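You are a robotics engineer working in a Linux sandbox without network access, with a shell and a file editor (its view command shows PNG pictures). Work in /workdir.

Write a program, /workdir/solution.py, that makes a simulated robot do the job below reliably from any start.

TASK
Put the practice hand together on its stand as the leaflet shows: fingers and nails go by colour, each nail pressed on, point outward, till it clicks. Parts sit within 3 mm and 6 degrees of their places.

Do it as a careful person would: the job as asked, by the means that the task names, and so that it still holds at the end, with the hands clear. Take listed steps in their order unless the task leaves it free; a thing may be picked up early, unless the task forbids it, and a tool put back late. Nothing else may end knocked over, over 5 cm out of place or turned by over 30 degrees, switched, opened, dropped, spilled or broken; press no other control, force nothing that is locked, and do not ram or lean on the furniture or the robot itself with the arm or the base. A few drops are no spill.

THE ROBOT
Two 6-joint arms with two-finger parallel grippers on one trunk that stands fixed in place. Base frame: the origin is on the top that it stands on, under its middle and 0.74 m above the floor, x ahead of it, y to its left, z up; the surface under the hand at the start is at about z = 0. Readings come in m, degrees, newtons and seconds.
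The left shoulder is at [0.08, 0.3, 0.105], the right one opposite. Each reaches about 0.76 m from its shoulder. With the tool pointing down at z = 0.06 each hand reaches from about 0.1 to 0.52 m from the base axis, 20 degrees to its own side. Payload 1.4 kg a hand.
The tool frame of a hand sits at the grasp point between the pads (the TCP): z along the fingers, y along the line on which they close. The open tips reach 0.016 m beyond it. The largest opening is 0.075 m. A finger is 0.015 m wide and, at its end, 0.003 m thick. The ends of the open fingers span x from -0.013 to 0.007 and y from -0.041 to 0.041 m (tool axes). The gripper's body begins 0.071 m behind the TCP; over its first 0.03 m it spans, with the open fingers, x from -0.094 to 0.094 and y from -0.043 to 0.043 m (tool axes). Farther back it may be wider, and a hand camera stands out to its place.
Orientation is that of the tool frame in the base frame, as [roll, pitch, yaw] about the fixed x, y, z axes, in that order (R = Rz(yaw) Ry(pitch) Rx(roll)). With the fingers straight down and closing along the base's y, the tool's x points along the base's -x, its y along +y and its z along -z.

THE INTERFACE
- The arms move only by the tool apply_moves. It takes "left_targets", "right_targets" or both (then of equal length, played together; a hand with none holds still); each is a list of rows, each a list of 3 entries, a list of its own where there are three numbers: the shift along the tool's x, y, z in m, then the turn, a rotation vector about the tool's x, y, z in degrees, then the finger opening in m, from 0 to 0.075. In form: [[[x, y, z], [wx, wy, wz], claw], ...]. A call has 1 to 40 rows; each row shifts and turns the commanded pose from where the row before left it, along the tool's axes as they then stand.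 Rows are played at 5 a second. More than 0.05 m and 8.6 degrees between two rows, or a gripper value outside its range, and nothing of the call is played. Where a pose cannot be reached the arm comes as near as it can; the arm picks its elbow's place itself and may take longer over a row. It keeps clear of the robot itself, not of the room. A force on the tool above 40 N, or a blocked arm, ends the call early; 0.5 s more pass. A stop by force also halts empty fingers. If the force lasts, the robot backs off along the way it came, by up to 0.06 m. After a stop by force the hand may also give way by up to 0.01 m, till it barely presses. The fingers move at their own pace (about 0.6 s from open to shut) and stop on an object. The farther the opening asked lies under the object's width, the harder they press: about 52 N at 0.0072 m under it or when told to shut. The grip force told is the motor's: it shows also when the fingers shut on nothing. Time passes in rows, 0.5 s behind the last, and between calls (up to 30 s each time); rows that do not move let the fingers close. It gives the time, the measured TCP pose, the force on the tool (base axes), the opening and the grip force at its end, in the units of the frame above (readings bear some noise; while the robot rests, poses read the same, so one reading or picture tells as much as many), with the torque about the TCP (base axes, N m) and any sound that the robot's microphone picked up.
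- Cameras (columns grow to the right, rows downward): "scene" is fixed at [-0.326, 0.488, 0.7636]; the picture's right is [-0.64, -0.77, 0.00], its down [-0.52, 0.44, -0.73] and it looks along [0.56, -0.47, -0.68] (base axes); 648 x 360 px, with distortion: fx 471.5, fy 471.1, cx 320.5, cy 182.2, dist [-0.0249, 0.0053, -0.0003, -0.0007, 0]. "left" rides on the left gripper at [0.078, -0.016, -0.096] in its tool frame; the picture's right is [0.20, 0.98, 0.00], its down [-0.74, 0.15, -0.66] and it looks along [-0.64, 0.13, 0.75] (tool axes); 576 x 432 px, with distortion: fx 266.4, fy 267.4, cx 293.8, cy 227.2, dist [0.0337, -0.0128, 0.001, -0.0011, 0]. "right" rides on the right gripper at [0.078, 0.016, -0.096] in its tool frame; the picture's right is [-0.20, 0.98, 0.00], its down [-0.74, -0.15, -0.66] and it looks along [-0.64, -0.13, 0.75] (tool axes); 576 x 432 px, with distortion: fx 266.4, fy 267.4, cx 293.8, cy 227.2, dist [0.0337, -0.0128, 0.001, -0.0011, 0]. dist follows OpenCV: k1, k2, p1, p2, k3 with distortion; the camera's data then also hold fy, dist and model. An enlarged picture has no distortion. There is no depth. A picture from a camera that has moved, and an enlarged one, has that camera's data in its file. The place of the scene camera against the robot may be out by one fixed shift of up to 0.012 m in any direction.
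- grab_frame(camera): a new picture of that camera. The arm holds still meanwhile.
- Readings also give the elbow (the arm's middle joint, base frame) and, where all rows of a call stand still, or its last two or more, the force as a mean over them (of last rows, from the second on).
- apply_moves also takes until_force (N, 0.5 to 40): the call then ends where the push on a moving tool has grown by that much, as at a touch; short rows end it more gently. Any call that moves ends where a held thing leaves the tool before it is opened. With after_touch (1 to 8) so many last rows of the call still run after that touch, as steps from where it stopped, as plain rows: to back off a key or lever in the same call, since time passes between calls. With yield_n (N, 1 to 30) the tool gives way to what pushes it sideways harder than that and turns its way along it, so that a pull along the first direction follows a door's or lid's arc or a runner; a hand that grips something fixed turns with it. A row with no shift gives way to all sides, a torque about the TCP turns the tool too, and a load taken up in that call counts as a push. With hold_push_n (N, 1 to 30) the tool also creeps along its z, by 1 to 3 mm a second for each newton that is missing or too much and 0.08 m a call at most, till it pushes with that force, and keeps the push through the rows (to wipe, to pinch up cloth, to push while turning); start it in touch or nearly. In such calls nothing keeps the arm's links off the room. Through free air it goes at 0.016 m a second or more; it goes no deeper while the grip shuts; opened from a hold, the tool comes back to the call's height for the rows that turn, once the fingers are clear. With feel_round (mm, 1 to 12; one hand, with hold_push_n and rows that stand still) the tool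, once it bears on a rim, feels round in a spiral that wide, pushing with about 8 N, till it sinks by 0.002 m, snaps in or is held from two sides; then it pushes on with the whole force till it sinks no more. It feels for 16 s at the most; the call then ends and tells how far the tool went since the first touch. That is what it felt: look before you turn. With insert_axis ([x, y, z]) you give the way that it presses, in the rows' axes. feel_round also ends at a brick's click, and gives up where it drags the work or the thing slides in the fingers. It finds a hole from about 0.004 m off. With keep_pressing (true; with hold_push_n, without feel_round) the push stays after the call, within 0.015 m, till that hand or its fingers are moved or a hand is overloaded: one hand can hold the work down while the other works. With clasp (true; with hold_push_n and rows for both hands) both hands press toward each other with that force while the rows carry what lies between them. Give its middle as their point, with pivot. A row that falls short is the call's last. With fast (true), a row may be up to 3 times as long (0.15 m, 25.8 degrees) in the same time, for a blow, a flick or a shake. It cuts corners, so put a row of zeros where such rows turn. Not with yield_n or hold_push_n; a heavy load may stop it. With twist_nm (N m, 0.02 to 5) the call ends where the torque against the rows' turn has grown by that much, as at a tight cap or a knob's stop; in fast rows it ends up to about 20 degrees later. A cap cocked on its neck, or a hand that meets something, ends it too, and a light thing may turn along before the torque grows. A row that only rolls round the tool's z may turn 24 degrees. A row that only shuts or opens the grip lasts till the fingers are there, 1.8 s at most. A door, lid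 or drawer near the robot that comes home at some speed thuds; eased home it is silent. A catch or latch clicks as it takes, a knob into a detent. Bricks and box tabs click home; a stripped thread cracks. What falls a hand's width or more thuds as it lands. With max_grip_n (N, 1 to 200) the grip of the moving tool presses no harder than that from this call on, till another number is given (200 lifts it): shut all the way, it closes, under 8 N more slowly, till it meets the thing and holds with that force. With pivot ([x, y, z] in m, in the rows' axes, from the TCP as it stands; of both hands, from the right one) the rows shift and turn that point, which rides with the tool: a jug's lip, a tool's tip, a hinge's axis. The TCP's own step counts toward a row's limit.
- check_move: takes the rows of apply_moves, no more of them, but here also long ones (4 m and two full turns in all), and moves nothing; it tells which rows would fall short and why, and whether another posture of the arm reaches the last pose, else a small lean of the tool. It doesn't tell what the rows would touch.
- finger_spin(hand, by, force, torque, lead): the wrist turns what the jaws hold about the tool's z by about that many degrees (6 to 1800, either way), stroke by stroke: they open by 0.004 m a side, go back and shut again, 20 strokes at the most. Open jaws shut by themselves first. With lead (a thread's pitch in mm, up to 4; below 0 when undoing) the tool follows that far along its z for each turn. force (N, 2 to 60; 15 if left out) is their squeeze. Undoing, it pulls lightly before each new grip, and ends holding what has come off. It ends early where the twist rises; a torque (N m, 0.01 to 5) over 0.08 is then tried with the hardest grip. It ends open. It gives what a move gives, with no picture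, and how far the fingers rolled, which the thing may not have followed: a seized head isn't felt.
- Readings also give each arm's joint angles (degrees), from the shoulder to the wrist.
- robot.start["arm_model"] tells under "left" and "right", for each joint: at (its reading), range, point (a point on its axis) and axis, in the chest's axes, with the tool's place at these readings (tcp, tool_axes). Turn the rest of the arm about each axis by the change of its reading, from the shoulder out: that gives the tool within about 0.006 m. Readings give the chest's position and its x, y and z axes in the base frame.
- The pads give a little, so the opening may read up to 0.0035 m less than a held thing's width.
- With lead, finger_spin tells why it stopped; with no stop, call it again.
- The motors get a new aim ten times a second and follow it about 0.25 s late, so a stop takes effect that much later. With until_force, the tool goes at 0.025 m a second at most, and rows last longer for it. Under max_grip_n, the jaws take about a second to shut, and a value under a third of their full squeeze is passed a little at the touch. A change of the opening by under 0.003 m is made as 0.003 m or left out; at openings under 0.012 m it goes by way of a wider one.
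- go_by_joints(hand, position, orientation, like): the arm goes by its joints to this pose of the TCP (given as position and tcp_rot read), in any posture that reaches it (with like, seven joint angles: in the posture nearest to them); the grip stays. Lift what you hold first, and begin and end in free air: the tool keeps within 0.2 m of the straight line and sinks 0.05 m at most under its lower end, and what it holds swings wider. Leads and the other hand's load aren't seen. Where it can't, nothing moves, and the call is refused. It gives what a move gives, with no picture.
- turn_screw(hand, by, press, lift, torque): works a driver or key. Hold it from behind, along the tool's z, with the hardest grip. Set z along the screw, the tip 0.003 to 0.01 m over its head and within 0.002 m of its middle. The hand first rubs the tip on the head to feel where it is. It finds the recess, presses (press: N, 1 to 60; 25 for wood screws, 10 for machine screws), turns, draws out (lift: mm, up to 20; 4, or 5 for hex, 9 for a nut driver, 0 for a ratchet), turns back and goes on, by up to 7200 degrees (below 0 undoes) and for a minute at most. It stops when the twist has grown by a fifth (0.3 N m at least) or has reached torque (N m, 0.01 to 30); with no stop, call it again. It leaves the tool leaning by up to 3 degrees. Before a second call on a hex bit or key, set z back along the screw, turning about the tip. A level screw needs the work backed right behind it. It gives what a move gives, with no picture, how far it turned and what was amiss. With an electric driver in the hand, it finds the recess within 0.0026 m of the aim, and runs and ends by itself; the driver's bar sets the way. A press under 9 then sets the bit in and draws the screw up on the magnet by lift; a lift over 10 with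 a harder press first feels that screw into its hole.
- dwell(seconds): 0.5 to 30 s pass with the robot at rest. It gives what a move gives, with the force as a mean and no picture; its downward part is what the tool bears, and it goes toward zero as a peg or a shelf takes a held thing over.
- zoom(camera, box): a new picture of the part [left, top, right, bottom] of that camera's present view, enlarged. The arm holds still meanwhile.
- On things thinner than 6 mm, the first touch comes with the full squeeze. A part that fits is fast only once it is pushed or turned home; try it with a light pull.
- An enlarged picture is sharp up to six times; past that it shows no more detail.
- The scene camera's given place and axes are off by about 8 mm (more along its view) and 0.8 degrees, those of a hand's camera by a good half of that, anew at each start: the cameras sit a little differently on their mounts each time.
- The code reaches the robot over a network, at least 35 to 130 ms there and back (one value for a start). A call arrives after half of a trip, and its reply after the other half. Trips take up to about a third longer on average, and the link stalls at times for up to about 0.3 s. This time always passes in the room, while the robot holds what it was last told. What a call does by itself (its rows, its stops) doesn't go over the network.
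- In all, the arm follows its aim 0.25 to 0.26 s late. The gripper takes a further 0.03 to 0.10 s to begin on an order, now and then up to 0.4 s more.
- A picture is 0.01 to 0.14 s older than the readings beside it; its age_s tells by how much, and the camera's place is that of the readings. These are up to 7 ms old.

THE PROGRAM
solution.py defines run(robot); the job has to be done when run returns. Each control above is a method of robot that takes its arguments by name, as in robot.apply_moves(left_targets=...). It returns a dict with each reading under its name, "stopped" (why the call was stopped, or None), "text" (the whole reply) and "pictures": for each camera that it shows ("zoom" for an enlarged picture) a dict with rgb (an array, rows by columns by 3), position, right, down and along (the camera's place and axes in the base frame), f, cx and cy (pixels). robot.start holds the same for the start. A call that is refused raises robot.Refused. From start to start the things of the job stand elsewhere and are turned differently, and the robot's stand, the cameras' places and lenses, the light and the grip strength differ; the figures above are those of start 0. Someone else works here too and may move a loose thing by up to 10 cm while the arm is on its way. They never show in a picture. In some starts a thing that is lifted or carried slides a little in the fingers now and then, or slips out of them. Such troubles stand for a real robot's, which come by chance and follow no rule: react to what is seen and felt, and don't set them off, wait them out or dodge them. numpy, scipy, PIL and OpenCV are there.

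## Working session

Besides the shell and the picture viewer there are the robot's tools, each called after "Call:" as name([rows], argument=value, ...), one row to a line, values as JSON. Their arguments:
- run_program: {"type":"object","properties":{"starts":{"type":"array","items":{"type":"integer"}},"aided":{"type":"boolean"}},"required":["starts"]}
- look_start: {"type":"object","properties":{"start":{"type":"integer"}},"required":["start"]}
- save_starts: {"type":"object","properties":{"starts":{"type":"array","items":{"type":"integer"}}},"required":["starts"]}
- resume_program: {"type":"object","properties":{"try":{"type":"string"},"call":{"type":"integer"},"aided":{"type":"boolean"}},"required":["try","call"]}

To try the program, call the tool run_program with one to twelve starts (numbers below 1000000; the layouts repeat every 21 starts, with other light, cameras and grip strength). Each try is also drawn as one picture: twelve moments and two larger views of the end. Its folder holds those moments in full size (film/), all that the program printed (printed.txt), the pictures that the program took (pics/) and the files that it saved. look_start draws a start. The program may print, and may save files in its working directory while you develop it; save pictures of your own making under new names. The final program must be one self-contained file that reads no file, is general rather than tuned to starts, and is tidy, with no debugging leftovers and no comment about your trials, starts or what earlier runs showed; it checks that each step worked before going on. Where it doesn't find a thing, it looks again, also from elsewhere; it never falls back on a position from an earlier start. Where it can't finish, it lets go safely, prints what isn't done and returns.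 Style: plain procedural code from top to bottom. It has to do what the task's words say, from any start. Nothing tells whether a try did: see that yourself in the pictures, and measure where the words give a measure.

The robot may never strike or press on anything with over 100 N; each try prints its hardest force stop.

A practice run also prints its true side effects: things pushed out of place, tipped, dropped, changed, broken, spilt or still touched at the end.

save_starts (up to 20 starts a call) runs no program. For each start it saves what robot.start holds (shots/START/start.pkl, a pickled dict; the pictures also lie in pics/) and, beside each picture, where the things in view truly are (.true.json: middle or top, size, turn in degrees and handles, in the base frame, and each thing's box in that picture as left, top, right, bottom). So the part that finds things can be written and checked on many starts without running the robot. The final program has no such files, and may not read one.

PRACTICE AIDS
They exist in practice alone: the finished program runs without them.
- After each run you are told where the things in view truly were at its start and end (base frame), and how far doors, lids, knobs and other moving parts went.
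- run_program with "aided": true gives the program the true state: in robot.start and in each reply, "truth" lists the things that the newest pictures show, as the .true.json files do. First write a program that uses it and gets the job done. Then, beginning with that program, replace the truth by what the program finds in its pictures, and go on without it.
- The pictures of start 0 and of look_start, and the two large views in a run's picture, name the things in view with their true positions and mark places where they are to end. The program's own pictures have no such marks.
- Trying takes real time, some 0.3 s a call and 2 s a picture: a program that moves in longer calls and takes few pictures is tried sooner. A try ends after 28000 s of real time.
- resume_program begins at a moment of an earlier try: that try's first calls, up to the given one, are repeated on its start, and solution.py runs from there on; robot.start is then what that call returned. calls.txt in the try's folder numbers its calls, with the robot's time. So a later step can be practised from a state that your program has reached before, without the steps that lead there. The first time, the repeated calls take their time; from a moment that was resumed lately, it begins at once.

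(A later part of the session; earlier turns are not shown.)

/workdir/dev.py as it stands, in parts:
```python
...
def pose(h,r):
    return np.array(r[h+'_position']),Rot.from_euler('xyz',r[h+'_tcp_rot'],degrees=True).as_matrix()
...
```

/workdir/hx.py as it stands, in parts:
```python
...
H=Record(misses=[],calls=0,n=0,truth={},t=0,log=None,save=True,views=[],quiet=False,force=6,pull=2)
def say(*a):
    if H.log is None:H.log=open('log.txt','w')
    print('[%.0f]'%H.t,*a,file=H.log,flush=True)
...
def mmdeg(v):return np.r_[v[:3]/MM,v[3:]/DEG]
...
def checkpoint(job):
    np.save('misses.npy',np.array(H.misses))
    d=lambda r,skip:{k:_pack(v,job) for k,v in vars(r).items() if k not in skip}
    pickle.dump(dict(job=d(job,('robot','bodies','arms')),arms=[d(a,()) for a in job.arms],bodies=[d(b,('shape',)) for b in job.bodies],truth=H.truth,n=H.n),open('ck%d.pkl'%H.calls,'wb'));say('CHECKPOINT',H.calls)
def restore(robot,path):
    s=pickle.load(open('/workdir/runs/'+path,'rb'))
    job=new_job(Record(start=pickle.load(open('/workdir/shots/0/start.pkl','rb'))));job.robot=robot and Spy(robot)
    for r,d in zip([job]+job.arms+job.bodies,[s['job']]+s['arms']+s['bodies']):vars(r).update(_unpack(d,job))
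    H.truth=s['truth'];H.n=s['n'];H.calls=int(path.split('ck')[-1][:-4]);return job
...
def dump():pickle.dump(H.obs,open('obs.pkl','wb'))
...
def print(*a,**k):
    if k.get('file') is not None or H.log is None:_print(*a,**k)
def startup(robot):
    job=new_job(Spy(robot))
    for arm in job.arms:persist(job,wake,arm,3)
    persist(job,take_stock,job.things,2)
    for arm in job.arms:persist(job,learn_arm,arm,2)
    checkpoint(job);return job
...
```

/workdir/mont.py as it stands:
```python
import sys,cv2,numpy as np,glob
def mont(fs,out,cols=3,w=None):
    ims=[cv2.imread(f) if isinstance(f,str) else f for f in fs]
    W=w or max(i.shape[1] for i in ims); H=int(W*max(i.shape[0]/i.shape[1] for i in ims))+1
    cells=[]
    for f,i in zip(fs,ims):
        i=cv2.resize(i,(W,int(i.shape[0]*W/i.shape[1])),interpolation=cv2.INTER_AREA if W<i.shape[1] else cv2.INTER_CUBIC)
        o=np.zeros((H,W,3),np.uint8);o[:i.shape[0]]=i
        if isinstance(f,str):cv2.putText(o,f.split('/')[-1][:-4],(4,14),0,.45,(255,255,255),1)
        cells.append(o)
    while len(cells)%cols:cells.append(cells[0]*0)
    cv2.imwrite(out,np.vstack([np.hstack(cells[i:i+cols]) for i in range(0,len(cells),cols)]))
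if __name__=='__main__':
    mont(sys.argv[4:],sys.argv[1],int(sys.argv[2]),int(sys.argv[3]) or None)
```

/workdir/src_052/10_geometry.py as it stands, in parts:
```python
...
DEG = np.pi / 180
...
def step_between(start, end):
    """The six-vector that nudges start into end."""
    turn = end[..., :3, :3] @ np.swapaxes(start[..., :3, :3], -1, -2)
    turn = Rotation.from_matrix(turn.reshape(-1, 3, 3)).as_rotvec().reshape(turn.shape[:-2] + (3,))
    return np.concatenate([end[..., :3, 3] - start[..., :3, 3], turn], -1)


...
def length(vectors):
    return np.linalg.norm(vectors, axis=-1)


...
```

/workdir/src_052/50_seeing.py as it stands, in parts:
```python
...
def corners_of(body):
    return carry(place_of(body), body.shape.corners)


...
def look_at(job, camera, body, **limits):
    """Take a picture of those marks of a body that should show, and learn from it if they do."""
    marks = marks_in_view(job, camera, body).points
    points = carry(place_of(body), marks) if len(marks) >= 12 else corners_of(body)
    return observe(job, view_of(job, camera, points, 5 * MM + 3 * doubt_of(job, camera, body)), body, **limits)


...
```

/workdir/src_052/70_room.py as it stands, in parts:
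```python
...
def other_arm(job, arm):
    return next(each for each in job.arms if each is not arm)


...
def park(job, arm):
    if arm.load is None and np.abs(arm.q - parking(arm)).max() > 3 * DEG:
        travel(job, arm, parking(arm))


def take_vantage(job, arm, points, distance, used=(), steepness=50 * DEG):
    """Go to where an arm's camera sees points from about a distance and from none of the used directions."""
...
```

```bash
cd /workdir && for s in 490 505 475 506 479 492 504 510 512 518 519 520; do python3 - <<E
import re,numpy as np
L=open('runs/052_start$s/log.txt',errors='ignore').read().split('\n')
r=[(int(m[1]),m[2],float(m[4]),float(m[5])) for l in L for m in [re.match(r'\[(\d+)\] fit \d+ (left|right) (.*?) m(\S+) n\d+ s(\S+)',l)] if m and 'nail' not in m[3]]
o='$s '
for side in ('left','right'):
    a=np.array([(x[0],x[2],x[3]) for x in r if x[1]==side])
    o+=side[0]+': '+' '.join('%.1f'%np.sqrt(np.mean(a[(a[:,0]//400==k)&(a[:,1]>.6),2]**2)) if ((a[:,0]//400==k)&(a[:,1]>.6)).sum()>3 else '-' for k in range(int(a[:,0].max()//400)+1))+'  | '
print(o)
E
done
```

```text
490 l: 1.9 1.9 1.9 - 2.8 - 2.8 - - - - -  | r: 2.3 2.0 2.1 2.5 4.7 6.0 3.5 - 2.4 1.4 1.8 1.3  | 
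505 l: 2.7 1.8 - 1.7 - - 2.3 1.2  | r: 2.2 1.1 1.0 1.1 - 1.4 1.0 0.9  | 
475 l: 1.9  | r: 1.2 0.8 - 1.0 0.7 0.7 0.8  | 
506 l: 2.2 1.4 1.2 1.1 1.3  | r: 1.5 1.3 -  | 
479 l: 1.8  | r: 1.4 1.0 1.0  | 
492 l: 1.9 1.0 0.8 1.5  | r: 2.9 1.2  | 
504 l: 1.2 1.2 1.2 1.3  | r: 2.3 1.4 -  | 
510 l: 1.8 0.9 1.9  | r: 2.5 0.9 1.0  | 
512 l: 1.5 1.0 1.4  | r: 1.7 0.8  | 
518 l: 1.5 1.0 1.3 3.1  | r: 1.6 1.1 1.5 1.1  | 
519 l: 1.8 1.0 1.7  | r: 1.6 1.0 1.4 1.0  | 
520 l: 2.1 1.1 0.9 1.6  | r: 1.6 1.3 1.7 1.1  | 
```

```bash
cd /workdir && sed -n 1,88p hx.py | cut -c1-220; sed -n 103,140p hx.py | cut -c1-220; ls runs/052_start490 | grep -v "^f[0-9]" | head -30
```

```text
"dev harness: the program's source plus logging"
import glob,os,sys,time,pickle
SRC=os.environ.get('SRC','/workdir/src')
exec(compile(''.join(open(f).read() for f in sorted(glob.glob(SRC+'/*.py'))),'/workdir/v/all.py','exec'),globals())
np.set_printoptions(precision=1,suppress=True,linewidth=200)
H=Record(misses=[],calls=0,n=0,truth={},t=0,log=None,save=True,views=[],quiet=False,force=6,pull=2)
def say(*a):
    if H.log is None:H.log=open('log.txt','w')
    print('[%.0f]'%H.t,*a,file=H.log,flush=True)
def gap_to_shape(b,p):return gap_to_solids(b.shape.solids,p)
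def mmdeg(v):return np.r_[v[:3]/MM,v[3:]/DEG]
class Spy:
    def __init__(s,r):s.r=r;s.start=r.start;s.Refused=r.Refused;s.note(r.start)
    def note(s,r):
        for o in r.get('truth') or []:H.truth[o['name']]=o
        H.t=r.get('t',H.t);return r
    def __getattr__(s,k):
        def f(**kw):
            H.calls+=1;r=s.note(getattr(s.r,k)(**kw))
            if r.get('stopped'):say('STOPPED',r['stopped'])
            for l in r['text'].split('\n'):
                if not l.startswith(('left_','right_','t:','chest','left joints allow','right joints allow')) and k not in('zoom','grab_frame') and l.strip() and l!=r.get('stopped'):say('TEXT',l[:200])
            return r
        return f
def overlay(job,view,body,pose,col=(0,255,255),im=None):
    if im is None:im=np.ascontiguousarray((255*view.image[:,:,::-1]**.75).astype(np.uint8))
    line=outline(job,view,body,pose)
    for u in project(view,carry(pose,line.points)):cv2.circle(im,tuple(int(round(x*8)) for x in u),9,col,-1,cv2.LINE_AA,3)
    return im
_fit=fit_outline
def fit_outline(job,view,body,expected,prior,start=None):
    f=_fit(job,view,body,expected,prior,start)
    if H.quiet:return f
    H.n+=1
    if f:say('fit',H.n,view.camera.name,body.name,'m%.2f n%d s%.1f'%(f.match,f.count,f.surprise),mmdeg(step_between(view.pose@expected,view.pose@f.pose)))
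    else:say('fit',H.n,view.camera.name,body.name,None)
    if H.save:
        im=overlay(job,view,body,expected,(255,0,0))
        if f:overlay(job,view,body,f.pose,im=im)
        cv2.imwrite('f%03d.jpg'%H.n,im)
        if f and H.save==2:pickle.dump(dict(image=(view.image*255+.5).astype(np.uint8),focal=view.focal,centre=view.centre,size=view.size,pose=view.pose,name=body.name,rel=f.pose,match=f.match,held=body.hand is not None)
    return f
def snap(job,camera,points=None,margin=.02):
    v=take_view(job,camera) if points is None else view_of(job,camera,np.array(points),margin);H.n+=1
    cv2.imwrite('f%03d.jpg'%H.n,(255*v.image[:,:,::-1]**.75).astype(np.uint8));say('snap',H.n);return v
def tname(b):return {'stand':'hand stand','holder':'tip holder','palm':'practice palm','leaflet':'leaflet'}.get(b.kind) or b.colour+(' almond nail' if b.kind=='nail' else ' ball thumb' if b.colour=='red' else ' ball fing
def tpose(b):
    o=H.truth[tname(b)];T=shift(*o['centre'])@spin(Z,o['yaw']*DEG)
    if b.kind=='nail':return T@(spin(X,-o['tilt']*DEG) if o['tilt']<35 else spin(Y,o['tilt']*DEG))
    T=T@shift(z=-o['size'][2]/2)
    if b.kind=='palm':return T@shift(.0072,.0029)
    if b.kind=='finger':return T@shift(0,-o['size'][1]/2+.0064)
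    return T
def tdiff(b):return mmdeg(step_between(tpose(b),place_of(b)))

def jump(job,arm,T):
    q=readings_for(arm,T);assert joint_room(q)>-.05,q/DEG
    return follow(job,arm,sweep(arm,arm.q,q))
def _pack(v,job):
    if isinstance(v,Record):
        for i,a in enumerate(job.arms):
            if v is a:return ('@arm',i)
        for i,b in enumerate(job.bodies):
            if v is b:return ('@body',i)
        return ('@rec',{k:_pack(x,job) for k,x in vars(v).items() if not callable(x)})
    if isinstance(v,list):return [_pack(x,job) for x in v]
    if isinstance(v,dict):return {k:_pack(x,job) for k,x in v.items() if k not in('pictures','arm_model')}
    return v
def _unpack(v,job):
    if isinstance(v,tuple) and len(v)==2 and isinstance(v[0],str) and v[0][:1]=='@':
        return job.arms[v[1]] if v[0]=='@arm' else job.bodies[v[1]] if v[0]=='@body' else Record(**_unpack(v[1],job))
    if isinstance(v,list):return [_unpack(x,job) for x in v]
    if isinstance(v,dict):return {k:_unpack(x,job) for k,x in v.items()}
    return v
def checkpoint(job):
    np.save('misses.npy',np.array(H.misses))
    d=lambda r,skip:{k:_pack(v,job) for k,v in vars(r).items() if k not in skip}
    pickle.dump(dict(job=d(job,('robot','bodies','arms')),arms=[d(a,()) for a in job.arms],bodies=[d(b,('shape',)) for b in job.bodies],truth=H.truth,n=H.n),open('ck%d.pkl'%H.calls,'wb'));say('CHECKPOINT',H.calls)
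def restore(robot,path):
    s=pickle.load(open('/workdir/runs/'+path,'rb'))
    job=new_job(Record(start=pickle.load(open('/workdir/shots/0/start.pkl','rb'))));job.robot=robot and Spy(robot)
    for r,d in zip([job]+job.arms+job.bodies,[s['job']]+s['arms']+s['bodies']):vars(r).update(_unpack(d,job))
    H.truth=s['truth'];H.n=s['n'];H.calls=int(path.split('ck')[-1][:-4]);return job
def hull_table(job):
    pts=[corners_of(b) for b in job.parts+[job.stand,job.holder] if b.pose is not None]+[np.array([[.06,.4,0],[.06,-.4,0],[0,0,0]])]
    r,c=cells_of(np.vstack(pts),FINE);m=np.zeros(map_points(FINE).shape[:2],np.uint8)
    cv2.fillConvexPoly(m,cv2.convexHull(np.c_[c,r].astype(np.int32)),1);job.table=cv2.dilate(m,disc(25)[1])>0;job.known[:]=True
    if job.palm.pose[0,3]>.65:P=map_points(FINE);job.table=(P[...,1]<.36)&(P[...,1]>-.42)&(P[...,0]>0)
def note_joints(job,arm,path):
    w=getattr(arm,'ways',np.zeros(6));b=arm.q
    for q in np.atleast_2d(path):w=np.clip(w+(q-b)/(.15*DEG),-1,1);b=q
    arm.ways=w;_note(job,arm,path)
def dump():pickle.dump(H.obs,open('obs.pkl','wb'))
_survey=survey
def survey(job,view):
    q=H.quiet;H.quiet=True;_survey(job,view);H.quiet=q;H.n+=1
    im=np.ascontiguousarray((255*view.image[:,:,::-1]**.75).astype(np.uint8))
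    for b in job.things:
        if b.pose is not None:overlay(job,view,b,inverse(view.pose)@place_of(b),(0,255,255) if b.likeness else (0,0,255),im)
    cv2.imwrite('f%03d.jpg'%H.n,im)
    say('survey',H.n,view.camera.name,' '.join('--' if b.pose is None else '%d'%length(tdiff(b)[:2]) if tname(b) in H.truth else '?' for b in job.things))
_fv=fit_views
def fit_views(*a):
    q=H.quiet;H.quiet=True;r=_fv(*a);H.quiet=q;return r
def show(job,view,body,guess):
    if H.save:H.n+=1;cv2.imwrite('f%03d.jpg'%H.n,overlay(job,view,body,inverse(view.pose)@guess.pose));say('guessed',H.n,guess.fit and 'm%.2f n%d'%(guess.fit.match,guess.fit.count))
_print=print
def print(*a,**k):
    if k.get('file') is not None or H.log is None:_print(*a,**k)
def startup(robot):
    job=new_job(Spy(robot))
    for arm in job.arms:persist(job,wake,arm,3)
    persist(job,take_stock,job.things,2)
    for arm in job.arms:persist(job,learn_arm,arm,2)
    checkpoint(job);return job
def keep_view(view,body,name):
    pickle.dump(dict(image=(view.image*255+.5).astype(np.uint8),focal=view.focal,centre=view.centre,size=view.size,pose=view.pose,cam=view.camera.name,gains=view.camera.gains,brightness=view.camera.brightness,name=body.n
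calls.txt
ck1245.pkl
ck1351.pkl
ck1765.pkl
ck2089.pkl
ck2103.pkl
ck2107.pkl
ck2111.pkl
ck223.pkl
ck2498.pkl
ck2537.pkl
ck263.pkl
ck2744.pkl
ck2977.pkl
ck314.pkl
ck395.pkl
ck442.pkl
ck681.pkl
ck796.pkl
ck85.pkl
film
film.png
log.txt
misses.npy
pics
printed.txt
solution.py
```

```bash
cd /workdir && cat > q5.py <<'E'
from hx import *
import re
for s in sys.argv[1:]:
  for f in sorted(glob.glob('runs/%s/ck*.pkl'%s),key=lambda f:int(re.findall(r'ck(\d+)',f)[0]))[:12]:
    job=restore(None,f[5:]);o=[]
    for a in job.arms[1:]:
        o+=[(a.errors[:6]/DEG).round(2).tolist(),mmdeg(a.errors[12:])[:5].round(1).tolist(),mmdeg(step_between(a.camera.nominal,a.camera.pose)).round(1).tolist()]
    _print=sys.stdout.write;_print(('%d %s\n'%(job.time,o)).replace(',',''))
E
python3 q5.py 052_start490 052_start519; grep -a "fit .* right" runs/052_start490/log.txt | awk -F'[][]' '$2<700' | grep -a " s[3-9]\." | cut -c1-110
```

```text
155 [[0.31 -0.02 0.57 4.4 2.1 -0.4] [21.3 5.0 -6.6 0.3 -1.1] [3.0 1.4 -6.8 -0.4 -0.3 -0.1]]
394 [[0.29 0.17 0.16 4.76 2.23 -0.47] [21.1 5.0 -6.4 0.4 -0.9] [3.1 1.3 -6.8 -0.5 -0.3 -0.1]]
445 [[0.33 0.35 0.28 4.63 2.31 -0.39] [21.0 5.0 -6.0 0.4 -0.9] [3.1 1.3 -6.9 -0.5 -0.3 -0.1]]
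499 [[0.32 0.37 0.14 4.75 2.3 -0.45] [21.1 5.0 -6.5 0.4 -0.9] [3.1 1.3 -6.8 -0.5 -0.3 -0.0]]
600 [[0.37 0.4 0.08 4.82 2.35 -0.37] [21.0 5.2 -6.6 0.4 -0.9] [3.0 1.3 -6.8 -0.5 -0.3 -0.0]]
659 [[0.38 0.4 0.08 4.82 2.34 -0.37] [21.0 5.2 -6.6 0.4 -0.9] [3.0 1.3 -6.8 -0.5 -0.3 -0.0]]
1188 [[0.29 0.44 0.06 4.82 2.41 -0.29] [20.8 5.2 -6.7 0.4 -0.9] [3.0 1.4 -6.7 -0.4 -0.3 -0.0]]
1361 [[0.36 0.5 0.07 4.64 2.41 -0.38] [20.7 5.2 -6.6 0.4 -0.9] [3.0 1.4 -6.8 -0.4 -0.3 -0.0]]
2047 [[0.47 0.43 -0.16 4.87 2.43 -0.4] [20.8 4.9 -6.9 0.4 -0.9] [3.0 1.5 -6.5 -0.4 -0.4 0.0]]
2212 [[0.45 0.42 -0.16 4.85 2.42 -0.41] [20.7 5.0 -6.8 0.4 -0.9] [3.0 1.5 -6.5 -0.4 -0.4 0.0]]
2828 [[0.29 0.48 -0.1 4.95 2.33 -0.29] [20.8 5.0 -6.7 0.4 -0.9] [3.0 1.6 -6.5 -0.4 -0.4 0.0]]
3468 [[0.55 0.37 0.05 4.89 2.27 -0.28] [20.5 4.9 -7.3 0.6 -1.0] [2.8 1.6 -6.4 -0.3 -0.3 0.0]]
116 [[0.23 0.15 0.65 -0.65 0.57 2.46] [0.1 -1.4 -3.4 0.6 -0.8] [3.7 -1.1 -1.0 0.1 -0.1 0.0]]
332 [[0.27 0.05 0.65 -0.56 0.43 2.49] [-0.0 -1.6 -3.1 0.4 -0.9] [3.7 -1.0 -0.9 0.1 -0.1 0.0]]
377 [[0.29 0.01 0.61 -0.53 0.52 2.47] [-0.1 -1.6 -3.2 0.4 -0.9] [3.6 -1.0 -1.0 0.1 -0.0 0.1]]
463 [[0.27 0.06 0.63 -0.61 0.53 2.46] [-0.1 -1.4 -2.9 0.4 -0.9] [3.6 -1.0 -1.0 0.1 0.0 0.1]]
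500 [[0.28 0.07 0.68 -0.68 0.57 2.45] [-0.2 -1.5 -2.8 0.4 -1.0] [3.5 -0.9 -1.0 0.1 0.0 0.1]]
588 [[0.31 0.07 0.7 -0.66 0.56 2.42] [-0.1 -1.4 -2.8 0.4 -1.0] [3.6 -0.9 -1.0 0.1 0.0 0.1]]
754 [[0.27 -0.01 0.78 -0.61 0.6 2.4] [0.1 -1.2 -2.9 0.3 -1.0] [3.5 -0.9 -1.0 0.1 0.0 0.1]]
890 [[0.24 0.06 0.72 -0.67 0.6 2.44] [0.1 -1.2 -2.7 0.3 -1.0] [3.5 -0.9 -1.0 0.1 0.0 0.1]]
961 [[0.17 0.07 0.73 -0.69 0.62 2.42] [0.0 -1.1 -2.7 0.3 -1.0] [3.5 -0.9 -1.0 0.1 0.0 0.1]]
1117 [[0.26 0.12 0.76 -0.73 0.56 2.45] [0.1 -1.3 -2.6 0.4 -1.0] [3.5 -0.9 -0.9 0.1 0.0 0.1]]
1208 [[0.26 0.11 0.8 -0.73 0.57 2.44] [0.2 -1.3 -2.5 0.4 -1.0] [3.5 -0.9 -0.9 0.1 0.0 0.1]]
1307 [[0.28 0.09 0.76 -0.62 0.6 2.44] [0.4 -1.3 -2.5 0.4 -1.0] [3.5 -0.9 -0.9 0.1 0.0 0.1]]
[129] fit 25 right yellow finger m0.87 n90 s3.5 [ 0.  -0.3  0.3  0.1 -0.  -0. ]
[135] fit 27 right purple finger m0.92 n89 s3.8 [ 0.1 -0.2 -0.1 -0.1  0.2  0.3]
[181] fit 36 right palm m0.79 n89 s3.5 [-1.7  0.8 -0.2  0.1  0.1  0.1]
[217] fit 39 right palm m0.92 n103 s4.6 [ 4.6 -0.6  2.   0.3 -0.3 -0.1]
[520] fit 86 right palm m0.97 n58 s4.5 [ 5.2 -1.2  1.1 -0.  -0.3 -0. ]
[523] fit 88 right palm m0.94 n60 s5.5 [-3.3  1.3 -0.1 -0.   0.2  0.2]
```

```bash
cd /workdir && grep -a "fit " runs/052_start490/log.txt | awk -F'[][]' '($2>=476 && $2<=535)' | cut -c1-110; R=runs/052_start490; python3 mont.py v/a.png 4 400 $R/f086.jpg $R/f088.jpg $R/f333.jpg $R/f334.jpg $R/f335.jpg $R/f337.jpg $R/f343.jpg $R/f376.jpg
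```

```text
[476] fit 77 right yellow finger m0.97 n65 s0.8 [ 0.1 -0.5  0.5 -0.1  0.4  0.1]
[476] fit 78 right palm m0.97 n69 s2.4 [-1.4  0.4  0.7  0.3 -0.1 -0. ]
[484] fit 79 right palm m0.99 n70 s1.2 [-0.6  0.2 -0.1  0.1  0.   0. ]
[496] fit 80 right yellow finger m0.88 n37 s0.8 [ 0.4  0.4 -0.8  0.8 -0.1  0.6]
[500] fit 81 right yellow finger m1.00 n75 s2.3 [ 2.4 -0.5  2.2 -0.3 -0.  -0.2]
[508] fit 83 right green finger m0.99 n100 s1.8 [-0.1 -1.5 -0.6 -0.2  0.1  0.2]
[510] fit 84 right green finger m0.99 n98 s1.9 [ 0.5 -0.5  0.4  0.1  0.  -0. ]
[516] fit 85 right green finger m0.99 n69 s1.0 [-0.5 -0.  -1.6  2.5  0.9  0.1]
[520] fit 86 right palm m0.97 n58 s4.5 [ 5.2 -1.2  1.1 -0.  -0.3 -0. ]
[523] fit 87 right green finger m0.97 n68 s0.6 [-0.2  0.2  0.3 -0.2  0.4 -0.1]
[523] fit 88 right palm m0.94 n60 s5.5 [-3.3  1.3 -0.1 -0.   0.2  0.2]
```

View /workdir/v/a.png

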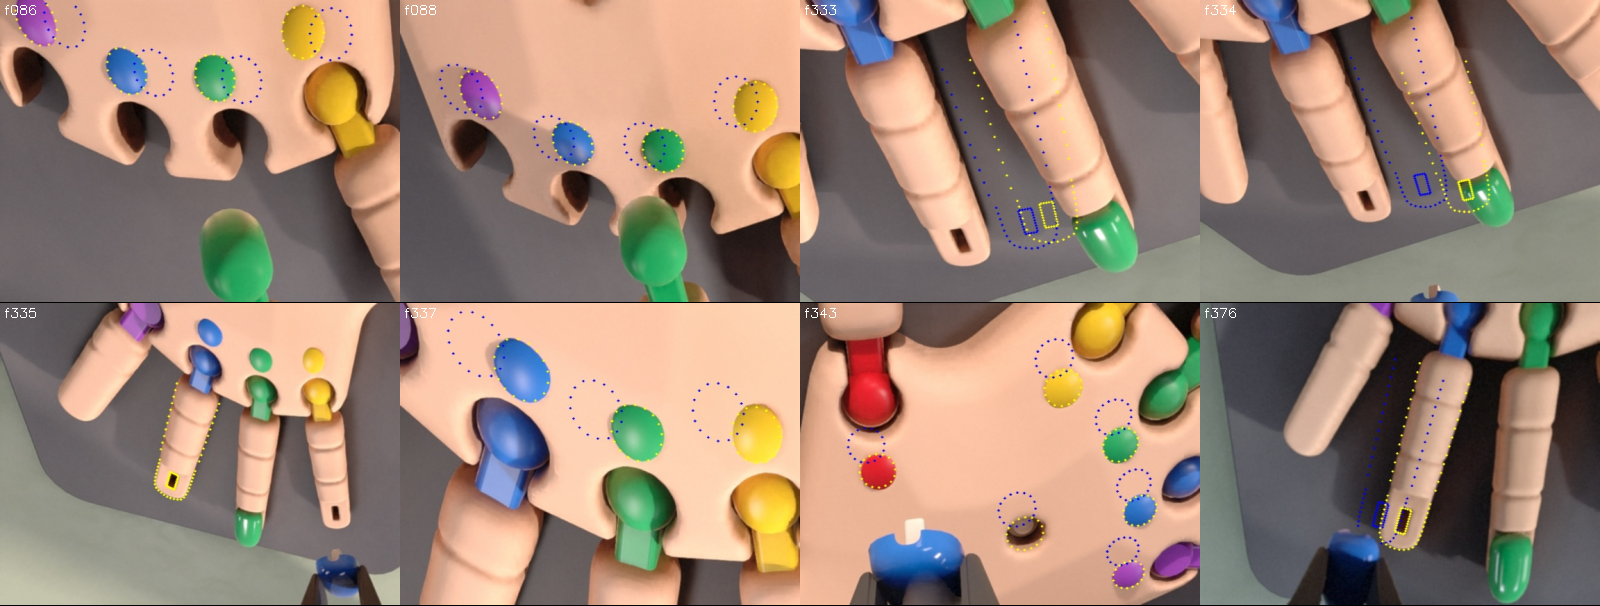

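```bash
cd /workdir && ls -t o*.py ba*.py | head -4; ls runs/*/obs.pkl | tr '\n' ' '; cat sol_dev.py; cat $(ls -t o*.py | grep -v off | head -1) | cut -c1-240
```

```text
o12.py
o11.py
o10.py
o9.py
runs/031_start1/obs.pkl runs/031_start19/obs.pkl runs/031_start20/obs.pkl import sys; sys.path.insert(0,'/workdir')
import hx,traceback
def run(robot):
    try:hx.run(hx.Spy(robot))
    except Exception:hx.say('EXC',traceback.format_exc()[-1200:])
    hx.say('END calls',hx.H.calls,'cpu',hx.time.process_time())
import json,glob,numpy as np
for L in range(21):
    fs=sorted(glob.glob('/workdir/shots/%d/**/*.true.json'%L,recursive=True));T={}
    for f in fs:
        d=json.load(open(f));d=d if isinstance(d,list) else d.get('things',d)
        for o in d:T[o['name']]=o
    out=[]
    for n,o in T.items():
        if any(k in n for k in('palm','ball','nail')):
            c=np.array(o['centre'][:2]);r=[np.linalg.norm(c-(.06,y)) for y in(.3,-.3)]
            if min(r)>.54 or min(r)<.15 or np.linalg.norm(c)<.13:out.append('%s(%d,%d y%d r%d)'%(n.split()[0][:3]+n.split()[-1][0],*(c*1000),o['yaw'],min(r)*1000))
    print(L,' '.join(out))
```

```bash
cd /workdir && cat > solution.py <<'E'
import sys; sys.path.insert(0,'/workdir')
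import hx,traceback
from hx import *
def run(robot):
    H.save=False
    try:
        job=startup(robot)
        for arm in job.arms:
            park(job,other_arm(job,arm))
            marks=[b for b in [job.palm]+job.fingers if b.pose is not None]
            marks=sorted(marks,key=lambda b:abs(length(b.pose[:3,3]-arm.foot)-.36))[:4]
            used=[]
            for k in range(44):
                b=marks[job.random.integers(len(marks))]
                try:
                    d=take_vantage(job,arm,corners_of(b),.16,used[-5:],job.random.uniform(35,70)*DEG)
                    if d is None:continue
                    used.append(d)
                    job.covariance[arm.slots[6:12],arm.slots[6:12]]+=(.2*DEG)**2
                    look_at(job,arm.camera,b)
                except Setback as e:say('SETBACK',e)
        checkpoint(job)
    except Exception:hx.say('EXC',traceback.format_exc()[-1200:])
    dump();hx.say('END calls',hx.H.calls,'cpu',hx.time.process_time())
E
```

```text
(no output)
```

Call:
run_program(starts=[490,492,510,505,520,506], aided=true)

```text
start 490: the program ran to its end; ended at 658 s after 286 calls; force stops 0; side effects: none; picture: runs/053_start490/film.png
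truly, at the start (base frame, m): hand stand middle [0.48, -0.054, 0.015], turned -1.0 degrees; practice palm middle [0.72, -0.03, 0.011], turned -162.0 degrees; red ball thumb middle [0.04, 0.078, 0.008], turned 95.0 degrees; yellow ball finger middle [0.289, 0.07, 0.008], turned 0.0 degrees; green ball finger middle [0.142, 0.179, 0.008], turned -53.0 degrees; blue ball finger middle [0.369, 0.141, 0.008], turned 115.0 degrees; purple ball finger middle [0.21, 0.059, 0.008], turned 169.0 degrees; red almond nail middle [0.293, 0.142, 0.006], turned -117.0 degrees; yellow almond nail middle [0.156, 0.01, 0.006], turned 57.0 degrees; green almond nail middle [0.339, 0.041, 0.006], turned -22.0 degrees; blue almond nail middle [0.238, -0.005, 0.006], turned 26.0 degrees; purple almond nail middle [0.174, -0.036, 0.005], turned -72.0 degrees; leaflet middle [0.59, -0.332, 0.133], turned 172.0 degrees; tip holder middle [0.217, -0.074, 0.01], turned -7.0 degrees
truly, at the end (base frame, m): hand stand middle [0.48, -0.054, 0.015], turned -1.0 degrees; practice palm middle [0.72, -0.03, 0.011], turned -162.0 degrees; red ball thumb middle [0.04, 0.078, 0.008], turned 95.0 degrees; yellow ball finger middle [0.289, 0.07, 0.008], turned 0.0 degrees; green ball finger middle [0.162, 0.109, 0.008], turned -46.0 degrees; blue ball finger middle [0.369, 0.141, 0.008], turned 115.0 degrees; purple ball finger middle [0.21, 0.059, 0.008], turned 169.0 degrees; red almond nail middle [0.293, 0.142, 0.006], turned -117.0 degrees; yellow almond nail middle [0.156, 0.01, 0.006], turned 57.0 degrees; green almond nail middle [0.339, 0.041, 0.006], turned -22.0 degrees; blue almond nail middle [0.238, -0.005, 0.006], turned 26.0 degrees; purple almond nail middle [0.174, -0.036,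 0.005], turned -72.0 degrees; tip holder middle [0.217, -0.074, 0.01], turned -7.0 degrees

start 492: the program ran to its end; ended at 777 s after 309 calls; force stops 0; side effects: none; picture: runs/053_start492/film.png
truly, at the start (base frame, m): hand stand middle [0.376, 0.197, 0.015], turned 40.0 degrees; practice palm middle [0.533, 0.365, 0.011], turned -67.0 degrees; red ball thumb middle [0.08, -0.123, 0.008], turned -158.0 degrees; yellow ball finger middle [0.164, 0.122, 0.008], turned 44.0 degrees; green ball finger middle [-0.026, 0.116, 0.008], turned -40.0 degrees; blue ball finger middle [0.189, 0.165, 0.008], turned 42.0 degrees; purple ball finger middle [0.138, 0.042, 0.008], turned 50.0 degrees; red almond nail middle [0.342, 0.009, 0.006], turned 21.0 degrees; yellow almond nail middle [0.081, -0.021, 0.006], turned 156.0 degrees; green almond nail middle [0.217, 0.058, 0.006], turned -174.0 degrees; blue almond nail middle [0.313, -0.044, 0.006], turned 12.0 degrees; purple almond nail middle [0.346, -0.078, 0.006], turned 20.0 degrees; art brush middle [0.262, -0.452, 0.125], turned -40.0 degrees; art brush middle [0.259, -0.465, 0.126], turned -37.0 degrees; tall glass middle [0.242, -0.452, 0.075], turned -135.0 degrees; art brush middle [0.244, -0.473, 0.126], turned -85.0 degrees
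truly, at the end (base frame, m): hand stand middle [0.308, 0.246, 0.015], turned 40.0 degrees; practice palm middle [0.533, 0.365, 0.011], turned -67.0 degrees; red ball thumb middle [0.08, -0.123, 0.008], turned -158.0 degrees; yellow ball finger middle [0.164, 0.122, 0.008], turned 44.0 degrees; green ball finger middle [-0.026, 0.116, 0.008], turned -40.0 degrees; blue ball finger middle [0.189, 0.165, 0.008], turned 42.0 degrees; purple ball finger middle [0.138, 0.042, 0.008], turned 50.0 degrees; red almond nail middle [0.342, 0.009, 0.006], turned 21.0 degrees; yellow almond nail middle [0.081, -0.021, 0.006], turned 156.0 degrees; green almond nail middle [0.217, 0.058, 0.006], turned -174.0 degrees; blue almond nail middle [0.313, -0.044, 0.006], turned 12.0 degrees; purple almond nail middle [0.346, -0.078, 0.006], turned 20.0 degrees; tip holder middle [0.206, -0.001, 0.01], turned 45.0 degrees; leaflet middle [0.623, -0.003, 0.133], turned -133.0 degrees

start 510: the program ran to its end; ended at 612 s after 262 calls; force stops 0; side effects: none; picture: runs/053_start510/film.png
truly, at the start (base frame, m): hand stand middle [0.498, -0.061, 0.015], turned 1.0 degrees; practice palm middle [0.736, -0.002, 0.011], turned 46.0 degrees; red ball thumb middle [0.15, -0.21, 0.008], turned 40.0 degrees; yellow ball finger middle [0.384, 0.168, 0.008], turned 20.0 degrees; green ball finger middle [0.164, 0.081, 0.008], turned -179.0 degrees; blue ball finger middle [0.36, 0.056, 0.008], turned 3.0 degrees; purple ball finger middle [0.276, 0.128, 0.008], turned 83.0 degrees; red almond nail middle [0.291, -0.043, 0.02], turned 0.0 degrees; yellow almond nail middle [0.086, 0.0, 0.006], turned 163.0 degrees; green almond nail middle [0.316,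 -0.125, 0.006], turned -169.0 degrees; blue almond nail middle [0.245, -0.043, 0.02], turned 0.0 degrees; purple almond nail middle [0.277, 0.057, 0.006], turned 119.0 degrees; leaflet middle [0.455, -0.334, 0.133], turned -173.0 degrees; tip holder middle [0.245, -0.047, 0.01], turned 0.0 degrees
truly, at the end (base frame, m): hand stand middle [0.498, -0.061, 0.015], turned 1.0 degrees; practice palm middle [0.736, -0.002, 0.011], turned 46.0 degrees; red ball thumb middle [0.15, -0.21, 0.008], turned 40.0 degrees; yellow ball finger middle [0.384, 0.168, 0.008], turned 20.0 degrees; green ball finger middle [0.164, 0.081, 0.008], turned -179.0 degrees; blue ball finger middle [0.36, 0.056, 0.008], turned 3.0 degrees; purple ball finger middle [0.276, 0.128, 0.008], turned 83.0 degrees; red almond nail middle [0.291, -0.043, 0.02], turned 0.0 degrees; green almond nail middle [0.316, -0.125, 0.006], turned -169.0 degrees; blue almond nail middle [0.245, -0.043, 0.02], turned 0.0 degrees; purple almond nail middle [0.277, 0.057, 0.006], turned 119.0 degrees; tip holder middle [0.245, -0.047, 0.01], turned 0.0 degrees

start 505: the program ran to its end; ended at 653 s after 270 calls; force stops 0; side effects: none; picture: runs/053_start505/film.png
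truly, at the start (base frame, m): hand stand middle [0.508, -0.066, 0.015], turned 9.0 degrees; practice palm middle [0.712, 0.081, 0.011], turned -6.0 degrees; red ball thumb middle [0.04, 0.122, 0.008], turned -101.0 degrees; yellow ball finger middle [0.3, 0.124, 0.008], turned 8.0 degrees; green ball finger middle [0.092, -0.014, 0.008], turned -22.0 degrees; blue ball finger middle [0.352, 0.148, 0.008], turned 15.0 degrees; purple ball finger middle [0.226, 0.085, 0.008], turned 3.0 degrees; red almond nail middle [0.336, 0.011, 0.006], turned -155.0 degrees; yellow almond nail middle [0.176, 0.032, 0.006], turned 51.0 degrees; green almond nail middle [0.377, 0.07, 0.006], turned 52.0 degrees; blue almond nail middle [0.277, -0.236, 0.006], turned 4.0 degrees; purple almond nail middle [0.203, -0.147, 0.006], turned 79.0 degrees; leaflet middle [0.58, -0.344, 0.133], turned 175.0 degrees; tip holder middle [0.245, -0.047, 0.01], turned 0.0 degrees
truly, at the end (base frame, m): hand stand middle [0.508, -0.066, 0.015], turned 9.0 degrees; practice palm middle [0.712, 0.081, 0.011], turned -6.0 degrees; red ball thumb middle [0.04, 0.122, 0.008], turned -101.0 degrees; yellow ball finger middle [0.3, 0.124, 0.008], turned 8.0 degrees; green ball finger middle [0.079, -0.092, 0.008], turned -19.0 degrees; blue ball finger middle [0.352, 0.148, 0.008], turned 15.0 degrees; purple ball finger middle [0.226, 0.085, 0.008], turned 3.0 degrees; red almond nail middle [0.336, 0.011, 0.006], turned -155.0 degrees; yellow almond nail middle [0.176, 0.032, 0.006], turned 51.0 degrees; green almond nail middle [0.377, 0.07, 0.006], turned 52.0 degrees; blue almond nail middle [0.277, -0.236, 0.006], turned 4.0 degrees; purple almond nail middle [0.203, -0.147, 0.006],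 turned 79.0 degrees; tip holder middle [0.245, -0.047, 0.01], turned 0.0 degrees

start 520: the program ran to its end; ended at 600 s after 258 calls; force stops 0; side effects: none; picture: runs/053_start520/film.png
truly, at the start (base frame, m): hand stand middle [0.492, -0.023, 0.015], turned 1.0 degrees; practice palm middle [0.749, -0.074, 0.011], turned -65.0 degrees; red ball thumb middle [0.113, 0.144, 0.008], turned -121.0 degrees; yellow ball finger middle [0.371, 0.189, 0.008], turned 17.0 degrees; green ball finger middle [0.114, 0.04, 0.008], turned 5.0 degrees; blue ball finger middle [0.338, 0.082, 0.008], turned -1.0 degrees; purple ball finger middle [0.208, 0.083, 0.008], turned 113.0 degrees; red almond nail middle [0.322, -0.136, 0.006], turned -23.0 degrees; yellow almond nail middle [0.2, -0.092, 0.006], turned 28.0 degrees; green almond nail middle [0.424, 0.148, 0.006], turned 11.0 degrees; blue almond nail middle [0.248, -0.123, 0.006], turned -18.0 degrees; purple almond nail middle [0.223, 0.152, 0.006], turned -30.0 degrees; leaflet middle [0.517, -0.346, 0.133], turned -174.0 degrees; tip holder middle [0.245, -0.047, 0.01], turned 0.0 degrees
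truly, at the end (base frame, m): hand stand middle [0.492, -0.023, 0.015], turned 1.0 degrees; practice palm middle [0.749, -0.074, 0.011], turned -65.0 degrees; red ball thumb middle [0.113, 0.144, 0.008], turned -121.0 degrees; yellow ball finger middle [0.371, 0.189, 0.008], turned 17.0 degrees; green ball finger middle [0.157, 0.066, 0.008], turned 4.0 degrees; blue ball finger middle [0.338, 0.082, 0.008], turned -1.0 degrees; purple ball finger middle [0.208, 0.083, 0.008], turned 113.0 degrees; yellow almond nail middle [0.2, -0.092, 0.006], turned 28.0 degrees; green almond nail middle [0.424, 0.148, 0.006], turned 11.0 degrees; tip holder middle [0.245, -0.047, 0.01], turned 0.0 degrees

start 506: the program ran to its end; ended at 615 s after 260 calls; force stops 0; side effects: none; picture: runs/053_start506/film.png
truly, at the start (base frame, m): hand stand middle [0.494, -0.021, 0.015], turned -3.0 degrees; practice palm middle [0.744, -0.133, 0.011], turned 49.0 degrees; red ball thumb middle [0.187, 0.056, 0.008], turned -98.0 degrees; yellow ball finger middle [0.297, 0.069, 0.008], turned 108.0 degrees; blue ball finger middle [0.415, 0.202, 0.008], turned 62.0 degrees; red almond nail middle [0.29, 0.0, 0.006], turned -93.0 degrees; green almond nail middle [0.346, -0.074, 0.02], turned -4.0 degrees; purple almond nail middle [0.236, -0.015, 0.006], turned -154.0 degrees; leaflet middle [0.446, -0.352, 0.133], turned -178.0 degrees; tip holder middle [0.254, -0.072, 0.01], turned -4.0 degrees
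truly, at the end (base frame, m): hand stand middle [0.494, -0.021, 0.015], turned -3.0 degrees; practice palm middle [0.744, -0.133, 0.011], turned 49.0 degrees; yellow ball finger middle [0.297, 0.069, 0.008], turned 108.0 degrees; green ball finger middle [0.135, 0.162, 0.008], turned 3.0 degrees; blue ball finger middle [0.415, 0.202, 0.008], turned 62.0 degrees; purple ball finger middle [0.211, 0.197, 0.008], turned 159.0 degrees; red almond nail middle [0.29, 0.0, 0.006], turned -93.0 degrees; green almond nail middle [0.346, -0.074, 0.02], turned -4.0 degrees; purple almond nail middle [0.236, -0.015, 0.006], turned -154.0 degrees; tip holder middle [0.254, -0.072, 0.01], turned -4.0 degrees
```

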